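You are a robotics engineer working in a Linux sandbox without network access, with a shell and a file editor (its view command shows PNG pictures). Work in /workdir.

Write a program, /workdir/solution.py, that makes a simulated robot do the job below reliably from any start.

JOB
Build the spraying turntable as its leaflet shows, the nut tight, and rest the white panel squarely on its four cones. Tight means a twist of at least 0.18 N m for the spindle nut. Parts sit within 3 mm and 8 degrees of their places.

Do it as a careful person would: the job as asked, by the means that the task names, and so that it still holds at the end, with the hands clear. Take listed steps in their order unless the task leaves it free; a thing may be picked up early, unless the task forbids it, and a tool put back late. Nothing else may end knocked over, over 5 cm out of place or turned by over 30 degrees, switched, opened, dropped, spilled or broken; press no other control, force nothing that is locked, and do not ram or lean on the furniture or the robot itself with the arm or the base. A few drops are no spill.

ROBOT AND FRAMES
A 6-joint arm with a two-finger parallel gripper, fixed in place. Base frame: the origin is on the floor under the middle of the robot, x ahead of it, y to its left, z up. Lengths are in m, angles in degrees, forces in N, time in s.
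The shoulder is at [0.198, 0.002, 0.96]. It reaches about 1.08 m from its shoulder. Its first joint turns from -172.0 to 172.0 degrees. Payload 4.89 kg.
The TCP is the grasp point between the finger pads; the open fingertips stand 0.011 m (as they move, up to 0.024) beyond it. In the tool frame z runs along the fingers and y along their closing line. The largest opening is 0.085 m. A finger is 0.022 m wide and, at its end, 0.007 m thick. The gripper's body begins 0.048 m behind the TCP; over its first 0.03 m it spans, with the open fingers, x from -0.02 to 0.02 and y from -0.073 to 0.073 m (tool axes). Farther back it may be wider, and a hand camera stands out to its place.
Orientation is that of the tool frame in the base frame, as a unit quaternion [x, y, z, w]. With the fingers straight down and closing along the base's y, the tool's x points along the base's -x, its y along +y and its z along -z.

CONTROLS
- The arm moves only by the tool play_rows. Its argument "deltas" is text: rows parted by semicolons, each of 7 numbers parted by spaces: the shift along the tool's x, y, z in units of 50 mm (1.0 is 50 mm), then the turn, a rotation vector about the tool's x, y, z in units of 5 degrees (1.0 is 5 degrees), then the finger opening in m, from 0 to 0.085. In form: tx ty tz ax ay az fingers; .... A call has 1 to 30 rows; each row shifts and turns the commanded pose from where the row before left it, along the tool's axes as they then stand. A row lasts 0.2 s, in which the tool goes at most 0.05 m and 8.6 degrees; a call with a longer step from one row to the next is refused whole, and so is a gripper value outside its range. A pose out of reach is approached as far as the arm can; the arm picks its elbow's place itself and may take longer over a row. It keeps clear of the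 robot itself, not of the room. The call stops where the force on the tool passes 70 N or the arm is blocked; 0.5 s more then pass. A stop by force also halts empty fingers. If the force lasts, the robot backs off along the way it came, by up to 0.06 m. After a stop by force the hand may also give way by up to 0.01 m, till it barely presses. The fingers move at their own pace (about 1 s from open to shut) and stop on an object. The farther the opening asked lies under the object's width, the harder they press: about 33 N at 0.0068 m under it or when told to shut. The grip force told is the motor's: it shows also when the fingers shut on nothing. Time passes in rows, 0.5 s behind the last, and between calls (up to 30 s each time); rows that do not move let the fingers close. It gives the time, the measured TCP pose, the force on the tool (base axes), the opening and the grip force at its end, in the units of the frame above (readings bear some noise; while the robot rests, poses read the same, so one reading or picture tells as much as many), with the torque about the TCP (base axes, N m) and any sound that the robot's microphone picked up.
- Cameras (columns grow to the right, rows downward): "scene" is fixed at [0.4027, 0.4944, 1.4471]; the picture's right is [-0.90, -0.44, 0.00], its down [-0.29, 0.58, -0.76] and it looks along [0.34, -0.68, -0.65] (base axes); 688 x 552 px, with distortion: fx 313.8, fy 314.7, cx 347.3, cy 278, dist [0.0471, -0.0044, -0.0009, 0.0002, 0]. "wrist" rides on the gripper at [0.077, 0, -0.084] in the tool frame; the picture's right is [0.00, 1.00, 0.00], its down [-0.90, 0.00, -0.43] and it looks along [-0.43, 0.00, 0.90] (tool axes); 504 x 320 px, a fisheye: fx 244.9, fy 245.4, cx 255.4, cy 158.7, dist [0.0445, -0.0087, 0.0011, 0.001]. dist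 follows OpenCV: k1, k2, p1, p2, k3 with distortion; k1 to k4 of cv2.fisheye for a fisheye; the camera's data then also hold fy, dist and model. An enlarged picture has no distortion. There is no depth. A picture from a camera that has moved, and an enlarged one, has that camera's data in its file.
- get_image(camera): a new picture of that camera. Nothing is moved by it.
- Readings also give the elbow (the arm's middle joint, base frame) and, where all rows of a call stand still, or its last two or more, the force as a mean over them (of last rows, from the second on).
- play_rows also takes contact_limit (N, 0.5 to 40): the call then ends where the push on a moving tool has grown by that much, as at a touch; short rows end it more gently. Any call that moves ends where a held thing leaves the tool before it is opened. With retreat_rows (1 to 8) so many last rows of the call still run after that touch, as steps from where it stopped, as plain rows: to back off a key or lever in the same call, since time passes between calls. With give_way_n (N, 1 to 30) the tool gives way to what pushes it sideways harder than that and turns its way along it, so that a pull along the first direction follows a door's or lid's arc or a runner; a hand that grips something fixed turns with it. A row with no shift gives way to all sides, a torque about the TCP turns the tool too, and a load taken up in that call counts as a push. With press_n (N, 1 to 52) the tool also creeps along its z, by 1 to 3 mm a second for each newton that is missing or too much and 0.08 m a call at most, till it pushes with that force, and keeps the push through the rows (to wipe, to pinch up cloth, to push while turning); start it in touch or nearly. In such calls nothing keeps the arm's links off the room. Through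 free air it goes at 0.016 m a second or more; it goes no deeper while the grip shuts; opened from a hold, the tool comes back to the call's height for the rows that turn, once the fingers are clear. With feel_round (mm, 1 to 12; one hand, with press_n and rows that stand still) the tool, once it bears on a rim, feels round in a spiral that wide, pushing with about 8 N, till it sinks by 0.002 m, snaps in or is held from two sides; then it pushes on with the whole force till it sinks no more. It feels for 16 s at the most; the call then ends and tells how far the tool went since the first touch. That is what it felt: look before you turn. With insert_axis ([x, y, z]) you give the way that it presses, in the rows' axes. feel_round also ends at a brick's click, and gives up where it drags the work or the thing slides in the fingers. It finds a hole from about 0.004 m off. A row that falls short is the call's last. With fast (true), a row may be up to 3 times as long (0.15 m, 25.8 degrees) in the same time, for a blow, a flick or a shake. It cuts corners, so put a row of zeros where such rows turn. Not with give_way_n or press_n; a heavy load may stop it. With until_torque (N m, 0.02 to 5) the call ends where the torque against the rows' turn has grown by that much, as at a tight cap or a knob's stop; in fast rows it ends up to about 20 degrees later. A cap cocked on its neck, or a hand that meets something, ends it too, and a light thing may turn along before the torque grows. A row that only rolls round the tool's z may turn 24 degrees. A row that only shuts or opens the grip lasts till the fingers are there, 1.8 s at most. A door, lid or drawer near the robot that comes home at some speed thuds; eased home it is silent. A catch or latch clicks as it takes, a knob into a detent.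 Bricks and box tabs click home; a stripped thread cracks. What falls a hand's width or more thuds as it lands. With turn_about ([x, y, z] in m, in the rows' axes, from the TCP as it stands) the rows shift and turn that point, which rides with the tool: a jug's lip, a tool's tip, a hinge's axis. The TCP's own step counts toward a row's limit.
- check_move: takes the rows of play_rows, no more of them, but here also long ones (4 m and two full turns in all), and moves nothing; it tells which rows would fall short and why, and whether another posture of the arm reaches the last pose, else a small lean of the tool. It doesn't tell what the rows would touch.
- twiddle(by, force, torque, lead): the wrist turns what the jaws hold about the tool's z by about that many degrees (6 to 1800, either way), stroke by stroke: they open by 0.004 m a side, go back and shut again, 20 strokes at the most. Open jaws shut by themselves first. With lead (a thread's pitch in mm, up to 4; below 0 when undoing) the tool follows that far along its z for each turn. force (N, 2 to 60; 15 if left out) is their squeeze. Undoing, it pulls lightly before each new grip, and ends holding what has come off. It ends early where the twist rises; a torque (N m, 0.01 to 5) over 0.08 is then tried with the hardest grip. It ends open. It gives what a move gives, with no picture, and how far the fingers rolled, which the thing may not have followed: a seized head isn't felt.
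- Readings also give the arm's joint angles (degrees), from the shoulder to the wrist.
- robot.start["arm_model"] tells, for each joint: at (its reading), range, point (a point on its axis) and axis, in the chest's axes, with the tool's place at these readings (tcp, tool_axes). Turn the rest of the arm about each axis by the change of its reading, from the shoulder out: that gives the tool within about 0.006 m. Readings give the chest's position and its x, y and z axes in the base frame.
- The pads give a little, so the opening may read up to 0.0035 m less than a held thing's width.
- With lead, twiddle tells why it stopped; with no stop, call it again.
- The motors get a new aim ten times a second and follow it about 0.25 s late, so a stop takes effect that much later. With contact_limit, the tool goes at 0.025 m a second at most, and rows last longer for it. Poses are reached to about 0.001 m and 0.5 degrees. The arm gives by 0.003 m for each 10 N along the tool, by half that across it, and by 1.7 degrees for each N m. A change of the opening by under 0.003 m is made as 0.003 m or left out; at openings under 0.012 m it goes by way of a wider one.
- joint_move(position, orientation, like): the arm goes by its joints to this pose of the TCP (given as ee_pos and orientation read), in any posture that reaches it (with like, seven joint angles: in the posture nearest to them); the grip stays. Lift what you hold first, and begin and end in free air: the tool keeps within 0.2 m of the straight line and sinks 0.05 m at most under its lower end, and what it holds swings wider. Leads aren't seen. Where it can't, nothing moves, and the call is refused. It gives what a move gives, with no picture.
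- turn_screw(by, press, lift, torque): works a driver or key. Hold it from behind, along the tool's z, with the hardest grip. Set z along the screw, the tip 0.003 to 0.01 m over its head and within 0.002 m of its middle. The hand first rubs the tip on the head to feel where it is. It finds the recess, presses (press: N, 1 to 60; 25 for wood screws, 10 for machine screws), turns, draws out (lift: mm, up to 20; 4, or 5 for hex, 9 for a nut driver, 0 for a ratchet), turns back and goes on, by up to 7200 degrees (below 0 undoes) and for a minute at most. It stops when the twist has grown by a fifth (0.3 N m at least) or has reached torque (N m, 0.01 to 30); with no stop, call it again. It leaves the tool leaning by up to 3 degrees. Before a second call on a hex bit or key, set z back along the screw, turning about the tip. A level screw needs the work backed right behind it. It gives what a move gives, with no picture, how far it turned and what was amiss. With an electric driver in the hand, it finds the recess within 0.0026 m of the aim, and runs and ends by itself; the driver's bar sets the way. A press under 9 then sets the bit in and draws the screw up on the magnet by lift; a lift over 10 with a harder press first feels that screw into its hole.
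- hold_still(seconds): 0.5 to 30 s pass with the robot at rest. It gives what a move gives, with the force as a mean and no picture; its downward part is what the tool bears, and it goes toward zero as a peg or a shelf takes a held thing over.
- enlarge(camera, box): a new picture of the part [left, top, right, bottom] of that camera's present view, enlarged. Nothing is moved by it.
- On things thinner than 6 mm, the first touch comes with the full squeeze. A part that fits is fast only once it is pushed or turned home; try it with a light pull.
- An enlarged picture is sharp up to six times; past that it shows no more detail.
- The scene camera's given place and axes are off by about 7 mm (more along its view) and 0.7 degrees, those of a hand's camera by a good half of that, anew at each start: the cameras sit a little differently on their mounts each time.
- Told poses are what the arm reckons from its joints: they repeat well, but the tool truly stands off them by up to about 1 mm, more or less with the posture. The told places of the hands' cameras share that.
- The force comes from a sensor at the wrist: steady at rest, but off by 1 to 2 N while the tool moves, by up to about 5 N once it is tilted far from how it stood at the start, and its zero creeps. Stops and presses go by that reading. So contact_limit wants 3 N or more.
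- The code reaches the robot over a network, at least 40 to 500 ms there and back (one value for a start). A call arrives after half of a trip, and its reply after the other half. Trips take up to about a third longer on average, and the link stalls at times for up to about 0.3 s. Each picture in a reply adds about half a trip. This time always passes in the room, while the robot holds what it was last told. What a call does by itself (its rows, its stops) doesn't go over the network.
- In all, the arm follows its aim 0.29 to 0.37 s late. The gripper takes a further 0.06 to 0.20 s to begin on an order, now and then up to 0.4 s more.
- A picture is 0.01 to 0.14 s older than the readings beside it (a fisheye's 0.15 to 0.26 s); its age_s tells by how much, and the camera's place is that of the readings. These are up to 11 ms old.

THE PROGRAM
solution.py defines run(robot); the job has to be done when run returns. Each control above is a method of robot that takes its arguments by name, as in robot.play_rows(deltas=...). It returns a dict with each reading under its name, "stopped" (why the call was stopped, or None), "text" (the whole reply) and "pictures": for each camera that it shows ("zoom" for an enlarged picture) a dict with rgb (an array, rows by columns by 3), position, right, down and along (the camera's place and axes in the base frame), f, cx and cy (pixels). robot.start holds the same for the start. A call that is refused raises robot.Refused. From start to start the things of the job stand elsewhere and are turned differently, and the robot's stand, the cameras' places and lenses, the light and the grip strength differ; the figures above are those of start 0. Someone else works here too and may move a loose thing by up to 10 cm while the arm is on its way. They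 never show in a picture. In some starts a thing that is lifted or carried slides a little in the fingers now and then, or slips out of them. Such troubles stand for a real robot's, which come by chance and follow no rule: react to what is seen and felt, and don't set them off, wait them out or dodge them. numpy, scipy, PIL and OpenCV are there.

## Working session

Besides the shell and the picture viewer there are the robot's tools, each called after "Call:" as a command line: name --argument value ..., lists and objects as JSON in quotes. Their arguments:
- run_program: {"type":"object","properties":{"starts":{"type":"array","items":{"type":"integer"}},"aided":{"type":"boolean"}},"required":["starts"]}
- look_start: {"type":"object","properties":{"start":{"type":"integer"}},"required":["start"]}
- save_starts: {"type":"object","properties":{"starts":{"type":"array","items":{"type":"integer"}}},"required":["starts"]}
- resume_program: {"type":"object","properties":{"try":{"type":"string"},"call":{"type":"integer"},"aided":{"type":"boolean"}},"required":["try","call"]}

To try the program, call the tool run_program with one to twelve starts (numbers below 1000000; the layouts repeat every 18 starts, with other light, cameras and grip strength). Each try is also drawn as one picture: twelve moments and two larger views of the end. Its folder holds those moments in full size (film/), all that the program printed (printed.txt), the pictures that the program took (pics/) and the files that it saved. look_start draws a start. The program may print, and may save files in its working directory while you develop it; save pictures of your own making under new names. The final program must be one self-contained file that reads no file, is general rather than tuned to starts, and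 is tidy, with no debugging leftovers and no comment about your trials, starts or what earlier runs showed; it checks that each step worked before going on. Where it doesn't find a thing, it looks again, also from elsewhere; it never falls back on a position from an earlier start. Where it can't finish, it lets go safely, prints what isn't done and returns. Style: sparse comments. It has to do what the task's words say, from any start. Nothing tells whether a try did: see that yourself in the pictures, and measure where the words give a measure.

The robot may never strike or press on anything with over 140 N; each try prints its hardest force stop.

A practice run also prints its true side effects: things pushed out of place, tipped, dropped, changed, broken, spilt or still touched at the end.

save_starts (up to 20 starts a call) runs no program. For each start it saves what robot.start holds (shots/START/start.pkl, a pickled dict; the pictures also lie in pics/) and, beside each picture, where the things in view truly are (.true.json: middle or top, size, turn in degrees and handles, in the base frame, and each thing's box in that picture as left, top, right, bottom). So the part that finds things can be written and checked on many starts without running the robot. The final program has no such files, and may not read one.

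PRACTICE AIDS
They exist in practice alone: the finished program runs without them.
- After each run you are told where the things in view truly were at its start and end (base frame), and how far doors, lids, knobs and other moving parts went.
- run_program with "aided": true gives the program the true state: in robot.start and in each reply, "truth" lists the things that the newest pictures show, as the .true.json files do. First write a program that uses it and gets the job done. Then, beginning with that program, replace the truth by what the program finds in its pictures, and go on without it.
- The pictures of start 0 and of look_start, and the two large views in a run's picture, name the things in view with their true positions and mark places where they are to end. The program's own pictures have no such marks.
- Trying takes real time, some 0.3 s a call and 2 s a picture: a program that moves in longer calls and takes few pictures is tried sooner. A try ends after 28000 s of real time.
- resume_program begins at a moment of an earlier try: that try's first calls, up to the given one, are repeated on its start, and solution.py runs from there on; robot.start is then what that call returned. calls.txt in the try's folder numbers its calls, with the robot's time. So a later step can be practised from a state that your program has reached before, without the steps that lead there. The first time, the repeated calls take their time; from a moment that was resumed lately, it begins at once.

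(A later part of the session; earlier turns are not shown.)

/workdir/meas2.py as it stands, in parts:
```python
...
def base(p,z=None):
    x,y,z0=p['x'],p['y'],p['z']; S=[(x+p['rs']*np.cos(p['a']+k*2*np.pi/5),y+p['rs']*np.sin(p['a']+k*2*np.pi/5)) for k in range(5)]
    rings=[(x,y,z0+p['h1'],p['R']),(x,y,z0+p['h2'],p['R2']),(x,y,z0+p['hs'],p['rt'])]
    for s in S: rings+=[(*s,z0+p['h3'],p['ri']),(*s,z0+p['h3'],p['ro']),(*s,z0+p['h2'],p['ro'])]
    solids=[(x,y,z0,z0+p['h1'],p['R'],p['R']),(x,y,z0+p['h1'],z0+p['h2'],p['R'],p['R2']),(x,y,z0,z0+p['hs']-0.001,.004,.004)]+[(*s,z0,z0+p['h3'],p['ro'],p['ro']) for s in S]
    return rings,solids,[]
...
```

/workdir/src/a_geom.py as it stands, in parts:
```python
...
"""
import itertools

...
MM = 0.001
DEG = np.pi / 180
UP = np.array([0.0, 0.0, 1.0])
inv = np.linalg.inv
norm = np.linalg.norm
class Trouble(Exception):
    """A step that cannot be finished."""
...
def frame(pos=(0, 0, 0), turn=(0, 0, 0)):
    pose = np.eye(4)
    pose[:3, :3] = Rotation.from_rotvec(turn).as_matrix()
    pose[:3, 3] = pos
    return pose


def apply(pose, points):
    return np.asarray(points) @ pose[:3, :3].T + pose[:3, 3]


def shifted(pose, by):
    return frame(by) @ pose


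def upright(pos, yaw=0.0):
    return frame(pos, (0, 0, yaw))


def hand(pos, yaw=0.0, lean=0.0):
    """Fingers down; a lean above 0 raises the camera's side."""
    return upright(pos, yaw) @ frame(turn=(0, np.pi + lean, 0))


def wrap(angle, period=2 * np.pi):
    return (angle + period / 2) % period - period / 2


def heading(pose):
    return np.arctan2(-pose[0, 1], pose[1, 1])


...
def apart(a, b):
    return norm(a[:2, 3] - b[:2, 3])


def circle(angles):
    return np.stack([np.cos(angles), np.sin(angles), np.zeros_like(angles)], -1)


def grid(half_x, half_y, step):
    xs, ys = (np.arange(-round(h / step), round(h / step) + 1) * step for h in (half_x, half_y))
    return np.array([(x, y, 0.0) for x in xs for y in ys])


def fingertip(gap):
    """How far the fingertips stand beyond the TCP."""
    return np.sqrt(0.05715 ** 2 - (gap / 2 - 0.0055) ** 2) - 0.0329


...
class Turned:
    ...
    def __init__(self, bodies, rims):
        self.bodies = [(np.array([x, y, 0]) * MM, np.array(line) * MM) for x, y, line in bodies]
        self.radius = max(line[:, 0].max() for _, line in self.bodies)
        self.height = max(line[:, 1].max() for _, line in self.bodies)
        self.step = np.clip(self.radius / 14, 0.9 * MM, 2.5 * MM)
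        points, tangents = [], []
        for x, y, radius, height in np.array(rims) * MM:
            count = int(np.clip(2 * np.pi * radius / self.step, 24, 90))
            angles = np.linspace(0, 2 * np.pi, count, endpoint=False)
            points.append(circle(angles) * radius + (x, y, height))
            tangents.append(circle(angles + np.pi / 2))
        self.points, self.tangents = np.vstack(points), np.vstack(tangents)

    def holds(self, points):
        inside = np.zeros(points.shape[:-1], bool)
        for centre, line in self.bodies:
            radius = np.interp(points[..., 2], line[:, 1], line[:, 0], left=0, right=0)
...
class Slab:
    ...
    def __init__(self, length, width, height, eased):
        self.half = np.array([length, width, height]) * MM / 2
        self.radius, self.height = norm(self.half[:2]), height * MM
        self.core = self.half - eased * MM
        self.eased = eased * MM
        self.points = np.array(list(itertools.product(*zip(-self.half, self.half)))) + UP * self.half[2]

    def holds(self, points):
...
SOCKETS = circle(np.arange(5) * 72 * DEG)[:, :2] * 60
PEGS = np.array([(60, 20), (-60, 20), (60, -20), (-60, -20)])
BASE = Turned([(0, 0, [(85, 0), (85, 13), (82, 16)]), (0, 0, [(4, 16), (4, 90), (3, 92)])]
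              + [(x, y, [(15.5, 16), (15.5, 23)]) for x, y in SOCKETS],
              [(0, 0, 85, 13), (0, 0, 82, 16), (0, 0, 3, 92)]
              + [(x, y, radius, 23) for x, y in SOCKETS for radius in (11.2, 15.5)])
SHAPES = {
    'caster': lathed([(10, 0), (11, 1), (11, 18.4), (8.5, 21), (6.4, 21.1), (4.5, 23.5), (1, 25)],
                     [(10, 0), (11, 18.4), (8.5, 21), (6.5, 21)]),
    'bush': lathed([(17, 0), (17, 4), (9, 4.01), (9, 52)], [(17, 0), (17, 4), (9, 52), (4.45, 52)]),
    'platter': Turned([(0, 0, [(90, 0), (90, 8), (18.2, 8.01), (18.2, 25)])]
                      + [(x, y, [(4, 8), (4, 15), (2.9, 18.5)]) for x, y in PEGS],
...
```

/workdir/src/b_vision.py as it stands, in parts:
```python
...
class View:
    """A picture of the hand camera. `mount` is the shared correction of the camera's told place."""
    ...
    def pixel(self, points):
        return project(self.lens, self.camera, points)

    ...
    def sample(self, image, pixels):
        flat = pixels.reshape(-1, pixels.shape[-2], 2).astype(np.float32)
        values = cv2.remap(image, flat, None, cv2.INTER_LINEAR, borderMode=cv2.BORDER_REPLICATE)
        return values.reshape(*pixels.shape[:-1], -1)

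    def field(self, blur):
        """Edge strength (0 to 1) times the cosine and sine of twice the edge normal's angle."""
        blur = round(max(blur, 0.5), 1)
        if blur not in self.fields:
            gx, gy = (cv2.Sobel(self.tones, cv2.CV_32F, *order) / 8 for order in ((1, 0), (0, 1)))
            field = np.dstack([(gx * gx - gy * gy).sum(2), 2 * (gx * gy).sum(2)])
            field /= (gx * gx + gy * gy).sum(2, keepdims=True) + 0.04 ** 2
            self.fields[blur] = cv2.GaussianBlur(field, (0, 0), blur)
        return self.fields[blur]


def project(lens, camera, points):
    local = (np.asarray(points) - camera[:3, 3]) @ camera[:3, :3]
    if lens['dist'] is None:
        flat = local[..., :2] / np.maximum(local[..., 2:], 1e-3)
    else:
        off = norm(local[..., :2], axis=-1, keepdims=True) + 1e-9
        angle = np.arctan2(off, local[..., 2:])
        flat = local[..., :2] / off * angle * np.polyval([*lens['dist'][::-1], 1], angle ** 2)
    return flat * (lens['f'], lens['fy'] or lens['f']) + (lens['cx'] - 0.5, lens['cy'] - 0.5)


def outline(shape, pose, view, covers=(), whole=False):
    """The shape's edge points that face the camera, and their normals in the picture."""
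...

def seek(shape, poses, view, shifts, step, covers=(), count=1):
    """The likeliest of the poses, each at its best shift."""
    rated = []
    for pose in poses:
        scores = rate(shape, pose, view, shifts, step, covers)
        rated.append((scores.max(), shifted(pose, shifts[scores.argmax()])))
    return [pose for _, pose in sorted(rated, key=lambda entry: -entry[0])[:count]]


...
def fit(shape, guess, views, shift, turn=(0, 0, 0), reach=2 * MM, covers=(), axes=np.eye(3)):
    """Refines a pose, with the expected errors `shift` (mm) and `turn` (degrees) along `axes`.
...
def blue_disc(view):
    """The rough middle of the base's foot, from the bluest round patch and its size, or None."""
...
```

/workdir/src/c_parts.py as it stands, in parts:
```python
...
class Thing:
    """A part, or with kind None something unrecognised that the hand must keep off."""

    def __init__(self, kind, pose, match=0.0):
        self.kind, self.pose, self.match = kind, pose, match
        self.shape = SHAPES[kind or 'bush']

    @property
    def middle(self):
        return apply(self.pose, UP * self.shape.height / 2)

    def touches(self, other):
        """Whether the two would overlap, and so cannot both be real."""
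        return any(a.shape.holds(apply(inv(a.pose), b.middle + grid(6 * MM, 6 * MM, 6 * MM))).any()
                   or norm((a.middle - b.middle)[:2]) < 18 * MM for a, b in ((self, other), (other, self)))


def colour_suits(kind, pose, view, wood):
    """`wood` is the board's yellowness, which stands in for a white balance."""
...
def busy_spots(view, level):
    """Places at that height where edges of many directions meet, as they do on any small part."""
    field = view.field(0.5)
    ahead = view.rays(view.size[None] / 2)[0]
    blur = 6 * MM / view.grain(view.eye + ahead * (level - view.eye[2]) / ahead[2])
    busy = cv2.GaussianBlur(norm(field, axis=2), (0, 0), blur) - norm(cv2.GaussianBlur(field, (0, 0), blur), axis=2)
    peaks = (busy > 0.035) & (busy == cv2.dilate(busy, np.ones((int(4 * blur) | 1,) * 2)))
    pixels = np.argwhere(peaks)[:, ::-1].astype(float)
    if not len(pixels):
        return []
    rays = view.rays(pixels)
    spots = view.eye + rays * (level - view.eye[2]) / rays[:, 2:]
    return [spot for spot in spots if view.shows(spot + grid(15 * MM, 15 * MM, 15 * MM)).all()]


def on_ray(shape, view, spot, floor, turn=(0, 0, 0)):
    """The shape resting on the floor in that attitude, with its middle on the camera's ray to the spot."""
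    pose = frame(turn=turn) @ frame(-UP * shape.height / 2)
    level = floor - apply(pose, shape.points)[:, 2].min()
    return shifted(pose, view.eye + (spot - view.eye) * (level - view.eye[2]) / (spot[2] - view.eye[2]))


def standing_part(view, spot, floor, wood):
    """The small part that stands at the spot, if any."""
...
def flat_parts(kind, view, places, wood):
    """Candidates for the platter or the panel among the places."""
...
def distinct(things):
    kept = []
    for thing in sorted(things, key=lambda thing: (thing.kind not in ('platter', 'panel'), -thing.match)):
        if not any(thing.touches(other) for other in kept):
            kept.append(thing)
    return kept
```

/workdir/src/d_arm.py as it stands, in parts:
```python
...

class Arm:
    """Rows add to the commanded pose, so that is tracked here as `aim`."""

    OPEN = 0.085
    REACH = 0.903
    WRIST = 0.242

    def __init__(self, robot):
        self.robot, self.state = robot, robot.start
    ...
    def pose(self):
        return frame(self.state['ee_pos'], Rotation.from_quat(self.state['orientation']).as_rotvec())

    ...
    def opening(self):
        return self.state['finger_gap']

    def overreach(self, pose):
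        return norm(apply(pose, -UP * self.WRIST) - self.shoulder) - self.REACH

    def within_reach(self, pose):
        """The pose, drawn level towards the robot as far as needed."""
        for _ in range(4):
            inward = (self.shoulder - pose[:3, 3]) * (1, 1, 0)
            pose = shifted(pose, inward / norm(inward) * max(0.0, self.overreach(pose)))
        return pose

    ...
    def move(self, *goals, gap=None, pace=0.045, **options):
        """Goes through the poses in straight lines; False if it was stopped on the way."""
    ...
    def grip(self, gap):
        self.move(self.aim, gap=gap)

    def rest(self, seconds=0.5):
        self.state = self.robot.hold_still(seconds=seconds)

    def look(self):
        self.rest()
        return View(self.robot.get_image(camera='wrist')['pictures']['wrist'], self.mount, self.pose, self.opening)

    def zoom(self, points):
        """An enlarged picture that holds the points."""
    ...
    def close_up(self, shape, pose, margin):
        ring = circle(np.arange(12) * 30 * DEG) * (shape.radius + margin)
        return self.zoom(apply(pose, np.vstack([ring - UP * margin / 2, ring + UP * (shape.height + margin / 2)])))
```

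```bash
cd /workdir/src; python3 - <<'EOF'
s=open('c_parts.py').read()
s=s.replace("""    field = view.field(0.5)
    ahead""","""    field = edge_field(cv2.GaussianBlur(view.tones, (0, 0), 1), 0.07)
    ahead""").replace("blur = 6 * MM /","blur = 7 * MM /").replace("busy > 0.035","busy > 0.12")
s=s.replace('''    def touches(self, other):''','''    @property
    def skin(self):
        return apply(self.pose, self.shape.skin)

    def touches(self, other):''')
s=s.replace("self.shape = SHAPES[kind or 'bush']","self.shape = SHAPES[kind or 'caster']")
open('c_parts.py','w').write(s)
s=open('b_vision.py').read()
i=s.index('    def field(self, blur)'); j=s.index('def project')
s=s[:i]+'''    def field(self, blur):
        blur = round(max(blur, 0.5), 1)
        if blur not in self.fields:
            self.fields[blur] = cv2.GaussianBlur(edge_field(self.tones, 0.04), (0, 0), blur)
        return self.fields[blur]


def edge_field(tones, faint):
    """Edge strength (0 to 1) times the cosine and sine of twice the edge normal's angle."""
    gx, gy = (cv2.Sobel(tones, cv2.CV_32F, *order) / 8 for order in ((1, 0), (0, 1)))
    field = np.dstack([(gx * gx - gy * gy).sum(2), 2 * (gx * gy).sum(2)])
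    return field / ((gx * gx + gy * gy).sum(2, keepdims=True) + faint ** 2)


'''+s[j:]
open('b_vision.py','w').write(s)
s=open('a_geom.py').read()
s=s.replace("""        self.points, self.tangents = np.vstack(points), np.vstack(tangents)
""","""        self.points, self.tangents = np.vstack(points), np.vstack(tangents)
        self.skin = np.vstack([centre + circle(np.linspace(0, 2 * np.pi, 8 + int(radius / MM))) * radius + UP * height
                               for centre, line in self.bodies for a, b in zip(line, line[1:])
                               for radius, height in np.linspace(a, b, 2 + int(norm(b - a) / (8 * MM)))])
""")
s=s.replace("""        self.points = np.array(list(itertools.product(*zip(-self.half, self.half)))) + UP * self.half[2]
""","""        self.skin = np.vstack([grid(*self.half[:2], 4 * MM) + UP * level for level in (0, self.height)])
""")
open('a_geom.py','w').write(s)
s=open('c_parts.py').read()
s=s.replace("apply(pose, shape.points)","apply(pose, shape.skin)")
open('c_parts.py','w').write(s)
s=open('d_arm.py').read()
s=s.replace('''class Arm:''','''def hand_boxes(gap):
    """The hand as boxes (middles and half sizes) in the tool frame."""
    side, tip = gap / 2 / MM, fingertip(gap) / MM
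    spans = [((-22, 22), (-side - 32, side + 32), (-80, -48)),
             ((-42, 42), (-45, 45), (-240, -80)),
             ((40, 100), (-22, 22), (-125, -68)),
             ((-70, -40), (-25, 25), (-130, -75))]
    for sign in (-1, 1):
        for width, thick, low, high in ((11, 8, 0, 18), (11, 15, 18, 38), (18, 30, 38, 72)):
            spans.append(((-width, width), sorted((sign * side, sign * (side + thick))), (tip - high, tip - low)))
    spans = np.array(spans) * MM
    return spans.mean(axis=2), np.ptp(spans, axis=2) / 2


def hand_corners(gap):
    middles, halves = hand_boxes(gap)
    return (middles[:, None] + halves[:, None] * list(itertools.product((-1, 1), repeat=3))).reshape(-1, 3)


def clearance(tool, gap, points):
    middles, halves = hand_boxes(gap)
    local = apply(inv(tool), points[norm(points - tool[:3, 3], axis=1) < 0.25])
    return norm(np.maximum(np.abs(local[:, None] - middles) - halves, 0), axis=2).min(initial=1.0)


class Arm:''')
open('d_arm.py','w').write(s)
EOF
rm e_collect.py
cat > e_job.py <<'EOF'


# The job

# count; width in the fingers; heights over the part's foot of the grip and of the fingertips; way into its seat (mm)
Spec = namedtuple('Spec', 'count width grip tips way')
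KIT = {
    'caster': Spec(5, 22, 14, 8.8, 7),
    'bush': Spec(1, 18, 36, 20, 76),
    'platter': Spec(1, 36.4, 18, 10.5, 51),
    'collar': Spec(1, 28, 5, 1.5, 24),
    'nut': Spec(1, 30, 10, 4, 16),
    'cone': Spec(4, 22, 14, 4, 11),
    'panel': Spec(1, 56, 9, 2, 0),
}
SEATS = {'caster': 16, 'bush': 16, 'platter': 41, 'collar': 68, 'nut': 76, 'cone': 49, 'panel': 99}
BOARD = np.array([(-0.175, -0.425), (0.155, 0.425)])
BOARD_THICKNESS = 9 * MM
TRAVEL = 0.118


class Lost(Exception):
    """The part is not where it was taken to be."""


class Job:
    def __init__(self, robot):
        self.robot, self.arm = robot, Arm(robot)
        self.base = self.wood = None
        self.loose, self.built = [], []
        self.kind = self.hold = None

    @property
    def floor(self):
        return self.base[2, 3]

    def on_board(self, points, margin=0.0):
        flat = apply(inv(self.base), points)[..., :2]
        return np.all((flat > BOARD[0] + margin) & (flat < BOARD[1] - margin), axis=-1)

    def placed(self, kind):
        return [thing for thing in self.built if thing.kind == kind]

    # Getting the bearings

    def find_base(self):
        arm = self.arm
        high = max(arm.aim[2, 3], arm.shoulder[2] + 0.2)
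        arm.move(hand([*arm.aim[:2, 3], high]))
        for bearing in np.array([0, -35, 35, -70, 70]) * DEG:
            arm.move(hand([*(arm.shoulder + 0.5 * circle(bearing))[:2], high], bearing))
            rough = blue_disc(arm.look())
            if rough is None:
                continue
            arm.move(arm.within_reach(hand(rough + UP * 0.22)))
            rough = blue_disc(arm.look())
            if rough is not None and self.calibrate(rough):
                return
            arm.move(hand([*arm.aim[:2, 3], high]))
        raise Trouble('the turntable base was not found')

    def calibrate(self, rough):
        """Views from several sides give both the base's pose and the camera's true place on the hand."""
        arm, sightings = self.arm, []
        guesses = [upright(rough, yaw * DEG) for yaw in range(-36, 36, 3)]
        for offset, yaw, lean in (((0, 0, 160), 0, 0), ((50, 0, 150), 0, 20), ((0, 20, 150), 80, 0),
                                  ((-90, 0, 140), 0, -25), ((0, -20, 150), -80, 0), ((0, 70, 150), 0, 0)):
            arm.move(arm.within_reach(hand(rough + np.multiply(offset, MM), yaw * DEG, lean * DEG)))
            arm.rest()
            view = arm.zoom(rough + UP * 0.016 + circle(np.arange(12) * 30 * DEG) * 0.097)
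            pose, = seek(BASE, guesses, view, grid(0.02, 0.02, 1.5 * MM), 2 * MM)
            for reach in (3 * MM, 1.5 * MM):
                pose, match = fit(BASE, pose, [view], (5, 5, 5), (0.5, 0.5, 3), reach)
            note('base view', pose, match)
            if match > 0.5:
                sightings.append((view, pose))
                guesses = [sightings[0][1]]
        pose = calibrate(sightings, arm.mount) if len(sightings) >= 5 else None
        if pose is None:
            return False
        self.base = upright(pose[:3, 3], wrap(heading(pose), 72 * DEG))
        view = sightings[0][0]
        around = view.pixel(apply(self.base, circle(np.arange(60) * 6 * DEG) * 0.093 + UP * 0.013))
        _, green, blue = np.median(view.sample(view.tones, around), axis=0)
        self.wood = green - blue
        note('BASE', self.base, arm.mount, self.wood)
        return True

    def small_parts(self, view):
        things = []
        for spot in busy_spots(view, self.floor + 12 * MM):
            ahead, aside, _ = apply(inv(self.base), spot)
            if -0.24 < ahead < 0.165 and abs(aside) < 0.52 and np.hypot(ahead, aside) > 0.098:
                level = self.floor - BOARD_THICKNESS * (not self.on_board(spot, -5 * MM))
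                things.append(standing_part(view, spot, level, self.wood))
        return things

    def survey(self, nudge=0.0):
        arm, things, flat = self.arm, [], {'platter': [], 'panel': []}
        self.rise()
        here = apply(inv(self.base), arm.aim[:3, 3])[1]
        for aside in np.array([-0.32, 0.0, 0.32]) * (-1 if here > 0 else 1):
            arm.move(arm.within_reach(hand(apply(self.base, (-0.07 + nudge, 0.9 * aside + nudge, 0.33)))))
            view = arm.look()
            places = apply(self.base, grid(0.17, 0.17, 5 * MM) + (-0.02, aside, 0))
            places = places[norm(places - self.base[:3, 3], axis=1) > 0.1]
            for kind, found in flat.items():
                if not self.placed(kind):
                    found += flat_parts(kind, view, places, self.wood)
            for tile in itertools.product((-0.135, 0.07), (aside - 0.08, aside + 0.08), (0.02,)):
                things += self.small_parts(arm.zoom(apply(self.base, tile + grid(0.13, 0.11, 0.01))))
        self.loose = distinct(things + [max(found, key=lambda thing: thing.match) for found in flat.values() if found])
        note('survey', *self.loose)

    # Keeping clear

    def obstacles(self, without=None):
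        leaflets = grid(0.12, 0.5, 0.015) @ [(0.4, 0, 1), (0, 1, 0), (0, 0, 0)] + (0.22, 0, 0.12)
        things = [thing.skin for thing in self.loose + self.built if thing is not without]
        return np.vstack([apply(self.base, leaflets), apply(self.base, BASE.skin), *things])

    def lowest(self, tool):
        points = apply(tool, hand_corners(self.arm.gap))
        if self.hold is not None:
            points = np.vstack([points, Thing(self.kind, tool @ self.hold).skin])
        return points[:, 2].min()

    def lifted(self, tool, height=TRAVEL):
        return shifted(tool, UP * (self.floor + height - self.lowest(tool)))

    def go(self, *goals, **options):
        done = self.arm.move(*goals, **options)
        if self.hold is not None and self.arm.opening < (KIT[self.kind].width - 6) * MM:
            note('LOST', self.arm.state['text'])
            self.kind = self.hold = None
            raise Lost
        return done

    def rise(self):
        if self.lowest(self.arm.aim) < self.floor + TRAVEL - MM:
            self.go(self.lifted(self.arm.aim))

    def travel(self, tool, height=TRAVEL, gap=None):
        """Goes over everything on the board to `height` above the pose."""
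        self.rise()
        way = [self.lifted(tool)] + [self.lifted(tool, height)] * (height != TRAVEL)
        if not self.go(*way, gap=gap):
            raise Trouble('the arm was stopped on its way')
        self.arm.rest()

    # Picking up

    def grasps(self, thing):
        spec = KIT[thing.kind]
        yaws = np.arange(-90, 91, 15) * DEG
        if thing.kind == 'panel':
            yaws = [yaw for yaw in wrap(heading(thing.pose) + np.array([0, np.pi])) if abs(yaw) < 115 * DEG]
        for yaw, lean in itertools.product(yaws, np.arange(0, -36, -5) * DEG):
            depth = (spec.grip - (spec.tips if lean == 0 else 2) - 11 * abs(np.sin(lean))) / np.cos(lean) * MM
            tool = hand(apply(thing.pose, UP * spec.grip * MM), yaw, lean)
            yield tool @ frame(UP * (depth - fingertip(spec.width * MM))), 0.2 * abs(lean) + 0.002 * abs(yaw)

    def best_grasp(self, thing):
        gap = (KIT[thing.kind].width + 14) * MM
        points = self.obstacles(without=thing)
        rated = [(min(clearance(tool, gap, points), 12 * MM) - cost, tool) for tool, cost in self.grasps(thing)
                 if self.arm.overreach(self.lifted(tool)) < 0 and clearance(tool, gap, points) > 1.5 * MM]
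        if not rated:
            raise Trouble(f'the {thing.kind} cannot be reached')
        return max(rated, key=lambda entry: entry[0])[1]

    def measure(self, thing, margin):
        shape, view = thing.shape, self.arm.close_up(thing.shape, thing.pose, margin)
        yaws = {'platter': np.arange(-90, 90, 2), 'panel': np.arange(-8, 9, 2)}.get(thing.kind, [0])
        step = shape.radius / 50 + 0.6 * MM
        guess, = seek(shape, [thing.pose @ upright((0, 0, 0), yaw * DEG) for yaw in yaws], view,
                      grid(0.8 * margin, 0.8 * margin, step), step, most=300 if len(yaws) > 1 else 90)
        pose, match = fit(shape, guess, [view], (2, 2, 0.4), (0, 0, 2 * (len(yaws) > 1)))
        note('measure', thing.kind, pose, match, (pose - thing.pose)[:3, 3], seen=(view, shape, pose))
        if match < 0.45 or not colour_suits(thing.kind, pose, view, self.wood):
            raise Lost
        thing.pose = pose

    def pick(self, thing):
        arm, spec = self.arm, KIT[thing.kind]
        self.travel(self.best_grasp(thing), gap=(spec.width + 14) * MM)
        self.measure(thing, 15 * MM)
        tool = self.best_grasp(thing)
        self.travel(tool, 0.06)
        self.measure(thing, 6 * MM)
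        tool = shifted(tool, self.nearest_grasp(thing, tool)[:3, 3] - tool[:3, 3])
        if not self.go(self.lifted(tool, 0.055), tool, contact_limit=5):
            note('pick stopped', arm.state['text'])
            raise Lost
        arm.grip((spec.width - 9) * MM)
        note('gripped', arm.opening, arm.state['grip_force'], arm.state['force'], arm.pose, (arm.pose - tool)[:3, 3])
        if abs(arm.opening / MM - spec.width + 1) > 3:
            arm.grip((spec.width + 14) * MM)
            raise Lost
        self.loose.remove(thing)
        self.kind, self.hold = thing.kind, inv(arm.pose) @ thing.pose
        self.check_hold((1, 1, 0.2), (0, 0.3, 0))

    def nearest_grasp(self, thing, tool):
        return min((grasp for grasp, _ in self.grasps(thing)), key=lambda grasp: norm(grasp - tool))

    def check_hold(self, shift=(2, 0.3, 2), turn=(0.3, 5, 0.3)):
        arm, shape = self.arm, SHAPES[self.kind]
        guess = arm.pose @ self.hold
        view = arm.close_up(shape, guess, 6 * MM)
        pose, match = fit(shape, guess, [view], shift, turn, axes=arm.pose[:3, :3])
        note('hold', inv(arm.pose) @ pose @ inv(self.hold), self.hold, match, arm.opening, seen=(view, shape, pose))
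        if shift[0] == 1:
            self.hold = inv(arm.pose) @ pose

    # Putting in place

    def seat(self, kind):
        if kind in ('cone', 'panel'):
            platter = self.placed('platter')[0].pose
            pegs = sorted(PEGS, key=lambda peg: -apply(platter, [*peg * MM, 0])[0]) if kind == 'cone' else [(0, 0)]
            seats = [platter @ frame(np.multiply([*peg, SEATS[kind] - SEATS['platter']], MM)) for peg in pegs]
        else:
            spots = SOCKETS if kind == 'caster' else [(0, 0)]
            seats = [self.base @ upright(np.multiply([*spot, SEATS[kind]], MM), np.pi / 2) for spot in spots]
        return next(seat for seat in seats if all(apart(seat, thing.pose) > 0.015 for thing in self.placed(kind)))

    def tool_for(self, seat):
        """The tool pose that puts the held part on the seat with the most room for the fingers."""
        turns = (0, 180) if self.kind in ('platter', 'panel') else range(0, 360, 10)
        tools = [seat @ upright((0, 0, 0), turn * DEG) @ inv(self.hold) for turn in turns]
        points = self.obstacles()
        points = points[points[:, 2] > seat[2, 3] + KIT[self.kind].tips * MM]
        gap = (KIT[self.kind].width + 10) * MM
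        return max(tools, key=lambda tool: min(clearance(tool, gap, points), 10 * MM) - 0.002 * abs(heading(tool))
                   - (abs(heading(tool)) > 115 * DEG) - (self.arm.overreach(self.lifted(tool)) > 0))

    def off_seat(self, seat):
        return (self.arm.pose @ self.hold - seat)[:3, 3]

    def install(self, kind):
        arm, spec = self.arm, KIT[kind]
        seat = self.seat(kind)
        tool = self.tool_for(seat)
        self.travel(tool, (SEATS[kind] + spec.way + 20) * MM)
        self.check_hold()
        self.go(shifted(tool, UP * (spec.way + 2) * MM), contact_limit=5)
        note('near', heading(tool) / DEG, self.off_seat(seat), arm.state['force'])
        tool = shifted(tool, -self.off_seat(seat) * (1, 1, 0))
        self.go(shifted(tool, UP * (spec.way + 6) * MM), shifted(tool, -UP * 2 * MM), contact_limit=5)
        note('down', self.off_seat(seat), arm.state['force'], arm.state['ft_torque'], sounds(arm))
        if kind == 'nut':
            for _ in range(3):
                arm.state = self.robot.twiddle(by=1800, torque=0.25, lead=1.25)
                note('twiddle', self.off_seat(seat), arm.state['text'])
                if 'twist' in arm.state['text']:
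                    break
            arm.aim = arm.pose
        elif kind != 'panel':
            self.go(*[arm.aim] * 8, press_n=18)
            arm.aim = arm.pose
            note('pressed', self.off_seat(seat), arm.state['force'], arm.state['ft_torque'], sounds(arm))
        self.kind = self.hold = None
        arm.grip((spec.width + 10) * MM)
        self.go(self.lifted(arm.aim, (SEATS[kind] + 10) * MM + SHAPES[kind].height))
        arm.rest()
        view = arm.close_up(SHAPES[kind], seat, 8 * MM)
        covers = [(thing.shape, thing.pose) for thing in self.built] + [(BASE, self.base)] * (kind == 'caster')
        pose, match = fit(SHAPES[kind], seat, [view], (2, 2, 2), (0, 0, 2 * (kind in ('platter', 'panel'))), 3 * MM, covers)
        note('placed', kind, (pose - seat)[:3, 3], match, seen=(view, SHAPES[kind], pose))
        self.built.append(Thing(kind, upright(seat[:3, 3], heading(pose))))

    def build(self):
        self.find_base()
        self.survey()
        for kind, spec in KIT.items():
            while len(self.placed(kind)) < spec.count:
                thing = min((thing for thing in self.loose if thing.kind == kind), key=lambda thing: apart(thing.pose, self.base))
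                try:
                    self.pick(thing)
                    self.install(kind)
                except Lost:
                    self.survey()
        self.rise()


def run(robot):
    Job(robot).build()
EOF
sed -i 's/^import itertools$/import itertools\nfrom collections import namedtuple/' a_geom.py
sed -i 's/def seek(shape, poses, view, shifts, step, covers=(), count=1):/def seek(shape, poses, view, shifts, step, covers=(), count=1, most=90):/; s/scores = rate(shape, pose, view, shifts, step, covers)/scores = rate(shape, pose, view, shifts, step, covers, most)/' b_vision.py
cat > z_dev.py <<'EOF'


# ---- development only
import pickle, traceback, os, time
LOG, MARKS, DEV = [], [], {}
def fmt(x):
    if isinstance(x, Thing):
        return '\n    %s %s %.2f' % (x.kind, fmt(x.pose), x.match)
    if isinstance(x, np.ndarray) and x.shape == (4, 4):
        return '[%.1f %.1f %.1f | ' % tuple(x[:3, 3] * 1000) + '%.1f %.1f %.1f]' % tuple(Rotation.from_matrix(x[:3, :3]).as_rotvec(degrees=True))
    if isinstance(x, np.ndarray) and x.shape == (3,):
        return '(%.2f %.2f %.2f)' % tuple(x * 1000)
    if isinstance(x, (float, np.floating)):
        return '%.4g' % x
    return str(x)
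def note(*a, seen=None):
    arm = DEV.get('arm')
    tag = ''
    if seen is not None:
        view, shape, pose = seen
        im = cv2.convertScaleAbs(view.rgb[:, :, ::-1], alpha=min(2.5, 130 / view.rgb.mean()))
        for u, v in view.pixel(apply(pose, outline(shape, pose, view)[0])):
            cv2.circle(im, (int(u * 16), int(v * 16)), 12, (0, 0, 255), -1, cv2.LINE_AA, 4)
        MARKS.append(0); tag = '#%d' % len(MARKS)
        cv2.putText(im, tag + ' ' + str(a[0]), (5, 20), 0, 0.7, (255, 255, 0), 2)
        cv2.imwrite('m%03d.jpg' % len(MARKS), im)
        tag += ' v%d' % getattr(view, 'index', -1)
    print('%6.1f' % (arm.state['clock'] if arm else 0), *[fmt(x) for x in a], tag, flush=True)
def sounds(arm):
    return [l for l in arm.state['text'].split('\n') if not l.startswith(('clock', 'ee_pos', 'orientation', 'force', 'mean force', 'ft_torque', 'finger_gap', 'grip_force', 'joint', 'elbow', 'chest'))]
_vinit = View.__init__
def _logged(self, picture, mount, tool, gap):
    _vinit(self, picture, mount, tool, gap)
    self.index = len(LOG)
    p = {k: v for k, v in picture.items() if k != 'rgb'}
    p['jpg'] = cv2.imencode('.jpg', picture['rgb'], [cv2.IMWRITE_JPEG_QUALITY, 97, cv2.IMWRITE_JPEG_SAMPLING_FACTOR, cv2.IMWRITE_JPEG_SAMPLING_FACTOR_444])[1]
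    LOG.append(('', p, tool, gap, None))
View.__init__ = _logged
_jinit = Job.__init__
def _job(self, robot):
    _jinit(self, robot); DEV['arm'] = self.arm; DEV['job'] = self
Job.__init__ = _job
_run = run
def run(robot):
    t0 = time.process_time()
    try:
        _run(robot)
    except BaseException:
        traceback.print_exc()
    job = DEV['job']
    pickle.dump(dict(log=LOG, mount=job.arm.mount, base=job.base, wood=job.wood), open('log.pkl', 'wb'))
    print('\n' * 60 + ' ' * 2500 + 'cpu %.0f' % (time.process_time() - t0), 'built', len(job.built))
EOF
cat > ../mk.sh <<'EOF'
cd /workdir; cat src/[a-e]_*.py src/z_dev.py $1 > solution.py; python3 -m py_compile solution.py; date
EOF
cd ..; sh mk.sh
```

```text
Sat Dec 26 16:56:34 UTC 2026
```

Call:
run_program --starts '[2]'

```text
start 2: the program ran to its end; ended at 655 s after 346 calls; force stops 0; side effects: none; picture: runs/007_start2/film.png
truly, at the start (base frame, m): ball caster middle [0.491, -0.262, 0.761], turned 69.0 degrees; ball caster middle [0.609, -0.578, 0.761], turned -23.0 degrees; ball caster middle [0.457, -0.579, 0.761], turned -166.0 degrees; ball caster middle [0.583, -0.49, 0.761], turned 14.0 degrees; ball caster middle [0.561, -0.396, 0.761], turned 73.0 degrees; nylon bush middle [0.473, -0.338, 0.775], turned 150.0 degrees; platter middle [0.664, -0.017, 0.761], turned -95.0 degrees; retaining collar middle [0.483, -0.126, 0.753], turned 179.0 degrees; painting cone middle [0.497, -0.204, 0.774], turned -38.0 degrees; painting cone middle [0.498, -0.462, 0.774], turned 13.0 degrees; painting cone middle [0.55, -0.566, 0.774], turned 143.0 degrees; painting cone middle [0.438, -0.522, 0.774], turned -41.0 degrees; primed panel middle [0.707, -0.477, 0.756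], turned -87.0 degrees; spindle nut middle [0.466, 0.107, 0.756], turned 119.0 degrees
truly, at the end (base frame, m): platter middle [0.613, -0.247, 0.802], turned -91.0 degrees; retaining collar middle [0.612, -0.246, 0.821], turned 180.0 degrees; painting cone middle [0.633, -0.186, 0.824], turned 1.0 degrees; painting cone middle [0.498, -0.462, 0.774], turned 13.0 degrees; painting cone middle [0.55, -0.566, 0.774], turned 143.0 degrees; painting cone middle [0.438, -0.522, 0.774], turned -41.0 degrees; primed panel middle [0.707, -0.477, 0.756], turned -87.0 degrees; spindle nut middle [0.612, -0.247, 0.832], turned 84.0 degrees; turntable base middle [0.612, -0.247, 0.795], turned -90.0 degrees; turntable parts board middle [0.602, -0.247, 0.744], turned -90.0 degrees
                                                                                                                                                                                                                                                                                                                                                                                                                                                                                                                                                                                                                                                                                                                                                                                                                                                                                                                                                                                                                                                                                                                                                                                                                                                                                                                                                                                                                                                                                                                                                                                                                                                                          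                                                                                                                                                                                                                                                                                                                                                                                                                                                                                                                                                                                                                                                                                                                                                                                                                                                                                                          cpu 46 built 10
```

```bash
cd /workdir; grep -v "^ *$" runs/007*/printed.txt | sed 's/^ \{20,\}//' | cut -c1-260 | head -150
```

```text
  12.2 base view [612.2 -247.5 749.4 | -0.1 -0.2 0.3] 0.8527 
  15.7 base view [612.5 -247.5 749.2 | 0.0 -0.3 0.4] 0.8928 
  21.9 base view [612.9 -245.9 749.2 | 0.2 -0.2 0.3] 0.8439 
  28.4 base view [611.9 -247.6 749.7 | -0.3 -0.3 0.2] 0.8565 
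  34.8 base view [610.4 -247.2 749.1 | -0.1 0.0 0.3] 0.8513 
  40.3 base view [612.6 -247.5 749.6 | -0.1 -0.3 0.3] 0.8437 
  40.3 BASE [611.5 -246.3 748.7 | 0.0 0.0 0.0] [0.9 -0.0 0.5 | 0.2 0.0 0.4] 0.3375 
  60.1 survey 
    panel [705.3 -476.1 750.3 | 0.0 0.0 93.0] 0.96 
    platter [663.2 -16.3 748.5 | 0.0 0.0 -0.7] 0.60 
    cone [549.5 -565.2 748.4 | 0.0 0.0 0.0] 0.89 
    cone [437.4 -521.0 748.7 | 0.0 0.0 0.0] 0.87 
    caster [582.4 -489.0 748.6 | 0.0 0.0 0.0] 0.85 
    bush [472.7 -336.8 748.9 | 0.0 0.0 0.0] 0.85 
    collar [482.8 -124.6 748.8 | 0.0 0.0 0.0] 0.85 
    caster [608.3 -576.9 748.7 | 0.0 0.0 0.0] 0.85 
    caster [560.4 -395.1 748.8 | 0.0 0.0 0.0] 0.85 
    caster [456.4 -577.9 748.5 | 0.0 0.0 0.0] 0.82 
    caster [490.6 -260.8 748.7 | 0.0 0.0 0.0] 0.81 
    cone [496.7 -202.8 748.6 | 0.0 0.0 0.0] 0.78 
    nut [465.9 107.9 748.8 | 0.0 0.0 0.0] 0.78 
    cone [497.4 -461.0 748.7 | 0.0 0.0 0.0] 0.77 
    None [395.1 -89.2 739.7 | 0.0 0.0 0.0] 0.45 
    None [379.4 61.0 739.7 | 0.0 0.0 0.0] 0.45 
    None [441.9 172.3 748.7 | 0.0 0.0 0.0] 0.45 
    None [637.6 -74.6 748.7 | 0.0 0.0 0.0] 0.45 
    None [648.1 44.7 748.7 | 0.0 0.0 0.0] 0.45 
    None [677.3 -77.0 748.7 | 0.0 0.0 0.0] 0.45 
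    None [687.4 41.8 748.7 | 0.0 0.0 0.0] 0.45 
    None [749.3 170.4 748.7 | 0.0 0.0 0.0] 0.45 
    None [753.2 221.8 739.7 | 0.0 0.0 0.0] 0.45 
    None [390.8 -395.5 739.7 | 0.0 0.0 0.0] 0.45 
    None [394.9 -278.0 739.7 | 0.0 0.0 0.0] 0.45 
    None [759.7 -435.4 748.7 | 0.0 0.0 0.0] 0.45 
    None [756.7 -67.7 748.7 | 0.0 0.0 0.0] 0.45 
    None [389.9 -587.9 739.7 | 0.0 0.0 0.0] 0.45 
    None [397.0 -633.1 739.7 | 0.0 0.0 0.0] 0.45 
    None [440.1 -663.4 748.7 | 0.0 0.0 0.0] 0.45 
    None [390.8 -529.6 739.7 | 0.0 0.0 0.0] 0.45 
    None [394.7 -467.0 739.7 | 0.0 0.0 0.0] 0.45 
    None [683.5 -657.2 748.7 | 0.0 0.0 0.0] 0.45 
    None [750.4 -667.1 748.7 | 0.0 0.0 0.0] 0.45 
    None [753.8 -723.7 739.7 | 0.0 0.0 0.0] 0.45 
  69.5 measure caster [490.3 -261.6 748.6 | 0.0 0.0 0.0] 0.8896 (-0.32 -0.79 -0.13) #1 v24
  73.8 measure caster [490.3 -261.6 748.4 | 0.0 0.0 0.0] 0.8713 (0.00 0.03 -0.20) #2 v25
  79.0 gripped 0.022 24.6 [0.0, 0.1, 0.2] [489.0 -261.9 781.7 | 46.0 -173.8 0.2] (-1.32 -0.29 0.54) 
  79.0 hold [-0.0 1.2 0.0 | -0.0 0.0 0.0] [-1.4 -0.4 33.3 | -46.0 173.8 -0.2] 0.816 0.022 #3 v26
  85.1 hold [0.3 -0.2 0.7 | -0.0 -0.2 -0.0] [-1.4 0.8 33.3 | -46.0 173.8 -0.2] 0.8156 0.022 #4 v27
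  87.0 near -0.3433 (-0.44 -0.71 9.57) [-0.1, 0.1, -0.2] 
  88.9 down (-0.24 -0.11 -0.13) [0.9, 0.1, 0.9] [-0.03, 0.03, 0.0] ["stopped in row 2: the force on the tool changed by as much as was asked; the commanded pose now lies on the row's line, as far along as the tool got"] 
  91.3 pressed (0.46 -0.48 -0.52) [-2.3, 1.7, 17.0] [0.08, 0.07, 0.0] [] 
  95.8 placed caster (0.15 -0.60 -0.54) 0.8384 #5 v28
 101.5 measure caster [560.3 -395.4 748.7 | 0.0 0.0 0.0] 0.8294 (-0.03 -0.31 -0.11) #6 v29
 104.9 measure caster [560.2 -395.5 748.5 | 0.0 0.0 0.0] 0.8529 (-0.11 -0.09 -0.16) #7 v30
 110.4 gripped 0.022 24.5 [0.1, 0.2, 0.0] [558.9 -395.0 773.8 | -0.5 -179.7 -0.0] (-1.32 0.48 -7.47) 
 110.4 hold [0.3 1.1 0.0 | 0.0 0.0 -0.0] [-1.5 -0.5 25.3 | 0.5 179.7 0.0] 0.814 0.022 #8 v31
 116.6 hold [-0.6 -0.1 0.1 | -0.1 -0.0 -0.0] [-1.1 0.7 25.3 | 0.5 179.7 -0.0] 0.7832 0.0216 #9 v32
 118.6 near 19.66 (-0.62 -0.17 6.87) [0.2, 0.7, 0.5] 
 120.1 down (0.23 0.22 6.87) [0.3, 0.9, 0.4] [-0.14, 0.04, -0.01] ["stopped in row 2: the force on the tool changed by as much as was asked; the commanded pose now lies on the row's line, as far along as the tool got"] 
 122.5 pressed (0.35 0.24 6.67) [-3.5, 3.3, 16.3] [-0.21, 0.01, -0.03] [] 
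 126.9 placed caster (0.61 -0.29 -0.27) 0.9267 #10 v33
 133.3 measure caster [582.2 -489.5 748.6 | 0.0 0.0 0.0] 0.8593 (-0.16 -0.57 -0.09) #11 v34
 136.8 measure caster [582.4 -489.5 748.5 | 0.0 0.0 0.0] 0.8665 (0.18 0.05 -0.09) #12 v35
 141.4 gripped 0.0216 20 [-0.1, -0.7, 1.2] [581.1 -490.2 773.8 | -0.2 -179.9 -0.0] (-1.30 -0.70 -7.45) 
 141.4 hold [0.1 0.1 0.0 | 0.0 0.0 0.0] [-1.4 0.7 25.3 | 0.2 179.9 0.0] 0.826 0.0216 #13 v36
 148.0 hold [-0.1 0.1 0.5 | -0.1 -0.4 -0.0] [-1.2 0.8 25.4 | 0.2 179.9 -0.0] 0.8603 0.0216 #14 v37
 150.0 near -0.1142 (-0.64 -0.18 6.53) [0.7, 0.3, 1.1] 
 151.6 down (0.16 0.32 6.53) [0.2, 0.9, 1.2] [-0.11, 0.03, 0.0] ["stopped in row 2: the force on the tool changed by as much as was asked; the commanded pose now lies on the row's line, as far along as the tool got"] 
 154.0 pressed (0.26 0.22 6.43) [-3.8, 3.6, 17.6] [-0.1, 0.04, -0.01] [] 
 158.3 placed caster (-0.19 0.01 -0.42) 0.8683 #15 v38
 165.1 measure caster [608.1 -577.4 748.6 | 0.0 0.0 0.0] 0.8659 (-0.28 -0.50 -0.07) #16 v39
 168.4 measure caster [608.2 -577.6 748.5 | 0.0 0.0 0.0] 0.8754 (0.13 -0.18 -0.12) #17 v40
 173.0 gripped 0.022 20.3 [0.2, -1.1, 2.3] [606.8 -578.3 774.1 | -0.2 -179.8 -0.2] (-1.39 -0.70 -7.14) 
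 173.0 hold [0.0 -0.1 0.0 | 0.0 0.0 -0.0] [-1.5 0.6 25.6 | 0.2 179.8 0.2] 0.8493 0.022 #18 v41
 179.7 hold [-0.9 0.2 0.1 | 0.0 0.1 -0.0] [-1.4 0.6 25.7 | 0.2 179.8 0.2] 0.8436 0.022 #19 v42
 181.7 near -0.1144 (-0.27 -0.24 6.43) [0.1, 1.0, 0.6] 
 183.2 down (-0.27 -0.14 6.43) [0.2, 0.9, 0.9] [-0.08, 0.06, 0.01] ["stopped in row 2: the force on the tool changed by as much as was asked; the commanded pose now lies on the row's line, as far along as the tool got"] 
 185.6 pressed (-0.17 -0.24 6.34) [-3.5, 3.9, 19.8] [-0.06, 0.07, 0.0] [] 
 190.1 placed caster (-0.11 -0.79 -0.68) 0.8552 #20 v43
 196.4 measure caster [456.6 -578.5 748.4 | 0.0 0.0 0.0] 0.8996 (0.15 -0.60 -0.01) #21 v44
 199.6 measure caster [456.2 -578.4 748.4 | 0.0 0.0 0.0] 0.8684 (-0.35 0.11 -0.06) #22 v45
 204.4 gripped 0.0216 19.8 [0.8, -0.5, 3.0] [455.5 -577.7 773.8 | -23.6 -178.2 -0.5] (-0.71 0.71 -7.37) 
 204.4 hold [0.2 1.2 0.0 | -0.0 0.0 0.0] [-1.0 -0.6 25.4 | 23.6 178.2 0.5] 0.8396 0.0216 #23 v46
 211.3 hold [-0.0 -0.1 0.5 | -0.0 -0.5 -0.0] [-0.8 0.5 25.5 | 23.6 178.3 0.5] 0.8719 0.0216 #24 v47
 213.3 near -25.06 (0.33 -0.18 6.76) [1.1, 0.1, 0.5] 
 214.9 down (-0.37 0.22 6.66) [0.4, 0.4, 0.3] [-0.05, -0.01, 0.01] ["stopped in row 2: the force on the tool changed by as much as was asked; the commanded pose now lies on the row's line, as far along as the tool got"] 
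 217.3 pressed (-0.36 0.16 6.46) [-4.1, 3.9, 17.6] [-0.16, 0.02, -0.03] [] 
 221.2 placed caster (0.37 -0.67 -0.37) 0.9015 #25 v48
 226.5 measure bush [472.4 -337.4 748.8 | 0.0 0.0 0.0] 0.8185 (-0.33 -0.62 -0.10) #26 v49
 229.8 measure bush [472.5 -337.6 748.7 | 0.0 0.0 0.0] 0.8381 (0.13 -0.16 -0.11) #27 v50
 234.0 gripped 0.0176 17.6 [0.5, 0.7, 0.8] [472.2 -336.6 785.5 | -0.4 -179.8 -0.7] (-0.32 0.99 -7.30) 
 234.0 hold [0.1 1.7 0.0 | -0.0 -0.1 -0.0] [-0.5 -1.3 36.8 | 0.4 179.8 0.7] 0.8524 0.0176 #28 v51
 239.4 hold [0.1 -0.1 -0.1 | -0.2 -0.0 -0.0] [-0.4 0.4 36.9 | 0.4 179.7 0.7] 0.877 0.0176 #29 v52
 241.3 near -0.2297 (0.08 -0.14 70.67) [0.3, 0.1, -0.4] 
 245.7 down (0.45 -0.11 -0.03) [0.3, -0.4, 0.0] [-0.09, -0.05, 0.0] ["stopped in row 3: the force on the tool changed by as much as was asked; the commanded pose now lies on the row's line, as far along as the tool got"] 
 248.1 pressed (0.97 -0.13 -4.23) [0.2, 0.6, 15.2] [-0.09, -0.01, 0.08] [] 
 252.2 placed bush (0.00 0.29 -0.02) 0.8329 #30 v53
 257.7 measure platter [663.5 -16.4 748.9 | 0.0 0.0 85.2] 0.8719 (0.28 -0.07 0.34) #31 v54
 261.4 measure platter [663.6 -16.2 748.9 | 0.0 0.0 85.2] 0.8235 (0.11 0.18 0.05) #32 v55
 264.9 pick stopped clock: 264.9
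ee_pos: [0.664, -0.016, 0.7796]
orientation: [0.003, 1.0, 0.002, -0.005]
force: [-0.1, 0.6, 0.8]
ft_torque: [-0.06, -0.01, -0.01]
finger_gap: 0.0508
grip_force: 0.1
joint angles: [-14.4, 33.1, 0.0, 105.4, 137.8, 89.9, -14.1]
elbow: [0.2859, -0.0509, 1.3159]
joints allow a turn about the tool's z of: [190.0, -160.0]
chest position: [0.0002, 0.0001, 0.96]
chest axes: [[1.0, 0.0, 0.0], [0.0, 1.0, 0.0], [0.0, 0.0, 1.0]]
stopped in row 2: the force on the tool changed by as much as was asked; the commanded pose now lies on the row's line, as far along as the tool got 
 286.0 survey 
    panel [705.5 -476.3 749.7 | 0.0 0.0 93.2] 0.91 
    platter [663.3 -15.8 748.2 | 0.0 0.0 0.6] 0.59 
    cone [437.3 -521.1 748.6 | 0.0 0.0 0.0] 0.89 
    cone [549.5 -565.2 748.6 | 0.0 0.0 0.0] 0.85 
    collar [482.6 -124.2 748.8 | 0.0 0.0 0.0] 0.84 
    nut [465.7 108.4 748.9 | 0.0 0.0 0.0] 0.77 
    cone [496.7 -202.9 748.5 | 0.0 0.0 0.0] 0.74 
    cone [497.2 -461.1 748.6 | 0.0 0.0 0.0] 0.74 
    None [394.4 -90.4 739.7 | 0.0 0.0 0.0] 0.45 
    None [383.9 61.8 739.7 | 0.0 0.0 0.0] 0.45 
    None [442.1 172.9 748.7 | 0.0 0.0 0.0] 0.45 
    None [638.4 -73.9 748.7 | 0.0 0.0 0.0] 0.45 
    None [648.3 45.6 748.7 | 0.0 0.0 0.0] 0.45 
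    None [677.6 -76.7 748.7 | 0.0 0.0 0.0] 0.45 
    None [688.2 42.6 748.7 | 0.0 0.0 0.0] 0.45 
    None [722.5 -69.6 748.7 | 0.0 0.0 0.0] 0.45 
    None [724.0 -88.8 748.7 | 0.0 0.0 0.0] 0.45 
    None [752.7 -52.8 748.7 | 0.0 0.0 0.0] 0.45 
    None [723.4 139.7 748.7 | 0.0 0.0 0.0] 0.45 
    None [743.7 180.5 748.7 | 0.0 0.0 0.0] 0.45 
    None [757.1 130.2 748.7 | 0.0 0.0 0.0] 0.45 
    None [393.6 -279.1 739.7 | 0.0 0.0 0.0] 0.45 
    None [719.2 -347.1 748.7 | 0.0 0.0 0.0] 0.45 
    None [719.4 -150.1 748.7 | 0.0 0.0 0.0] 0.45 
    None [744.7 -109.4 748.7 | 0.0 0.0 0.0] 0.45 
    None [391.6 -567.1 739.7 | 0.0 0.0 0.0] 0.45 
    None [397.6 -635.9 739.7 | 0.0 0.0 0.0] 0.45 
    None [440.5 -663.9 748.7 | 0.0 0.0 0.0] 0.45 
    None [393.6 -467.5 739.7 | 0.0 0.0 0.0] 0.45 
    None [682.6 -657.8 748.7 | 0.0 0.0 0.0] 0.45 
    None [715.9 -635.2 748.7 | 0.0 0.0 0.0] 0.45 
    None [734.4 -676.8 739.7 | 0.0 0.0 0.0] 0.45 
    None [751.7 -628.3 748.7 | 0.0 0.0 0.0] 0.45 
    None [736.7 -446.0 748.7 | 0.0 0.0 0.0] 0.45 
 296.4 measure platter [663.7 -16.0 748.9 | 0.0 0.0 85.2] 0.8562 (0.33 -0.27 0.70) #33 v71
 300.1 measure platter [663.7 -16.3 749.1 | 0.0 0.0 85.2] 0.8408 (0.06 -0.28 0.12) #34 v72
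 305.4 gripped 0.036 24.3 [-0.2, -1.9, 4.1] [664.0 -16.9 781.7 | -0.5 -179.5 -0.2] (0.27 -0.58 -0.68) 
```

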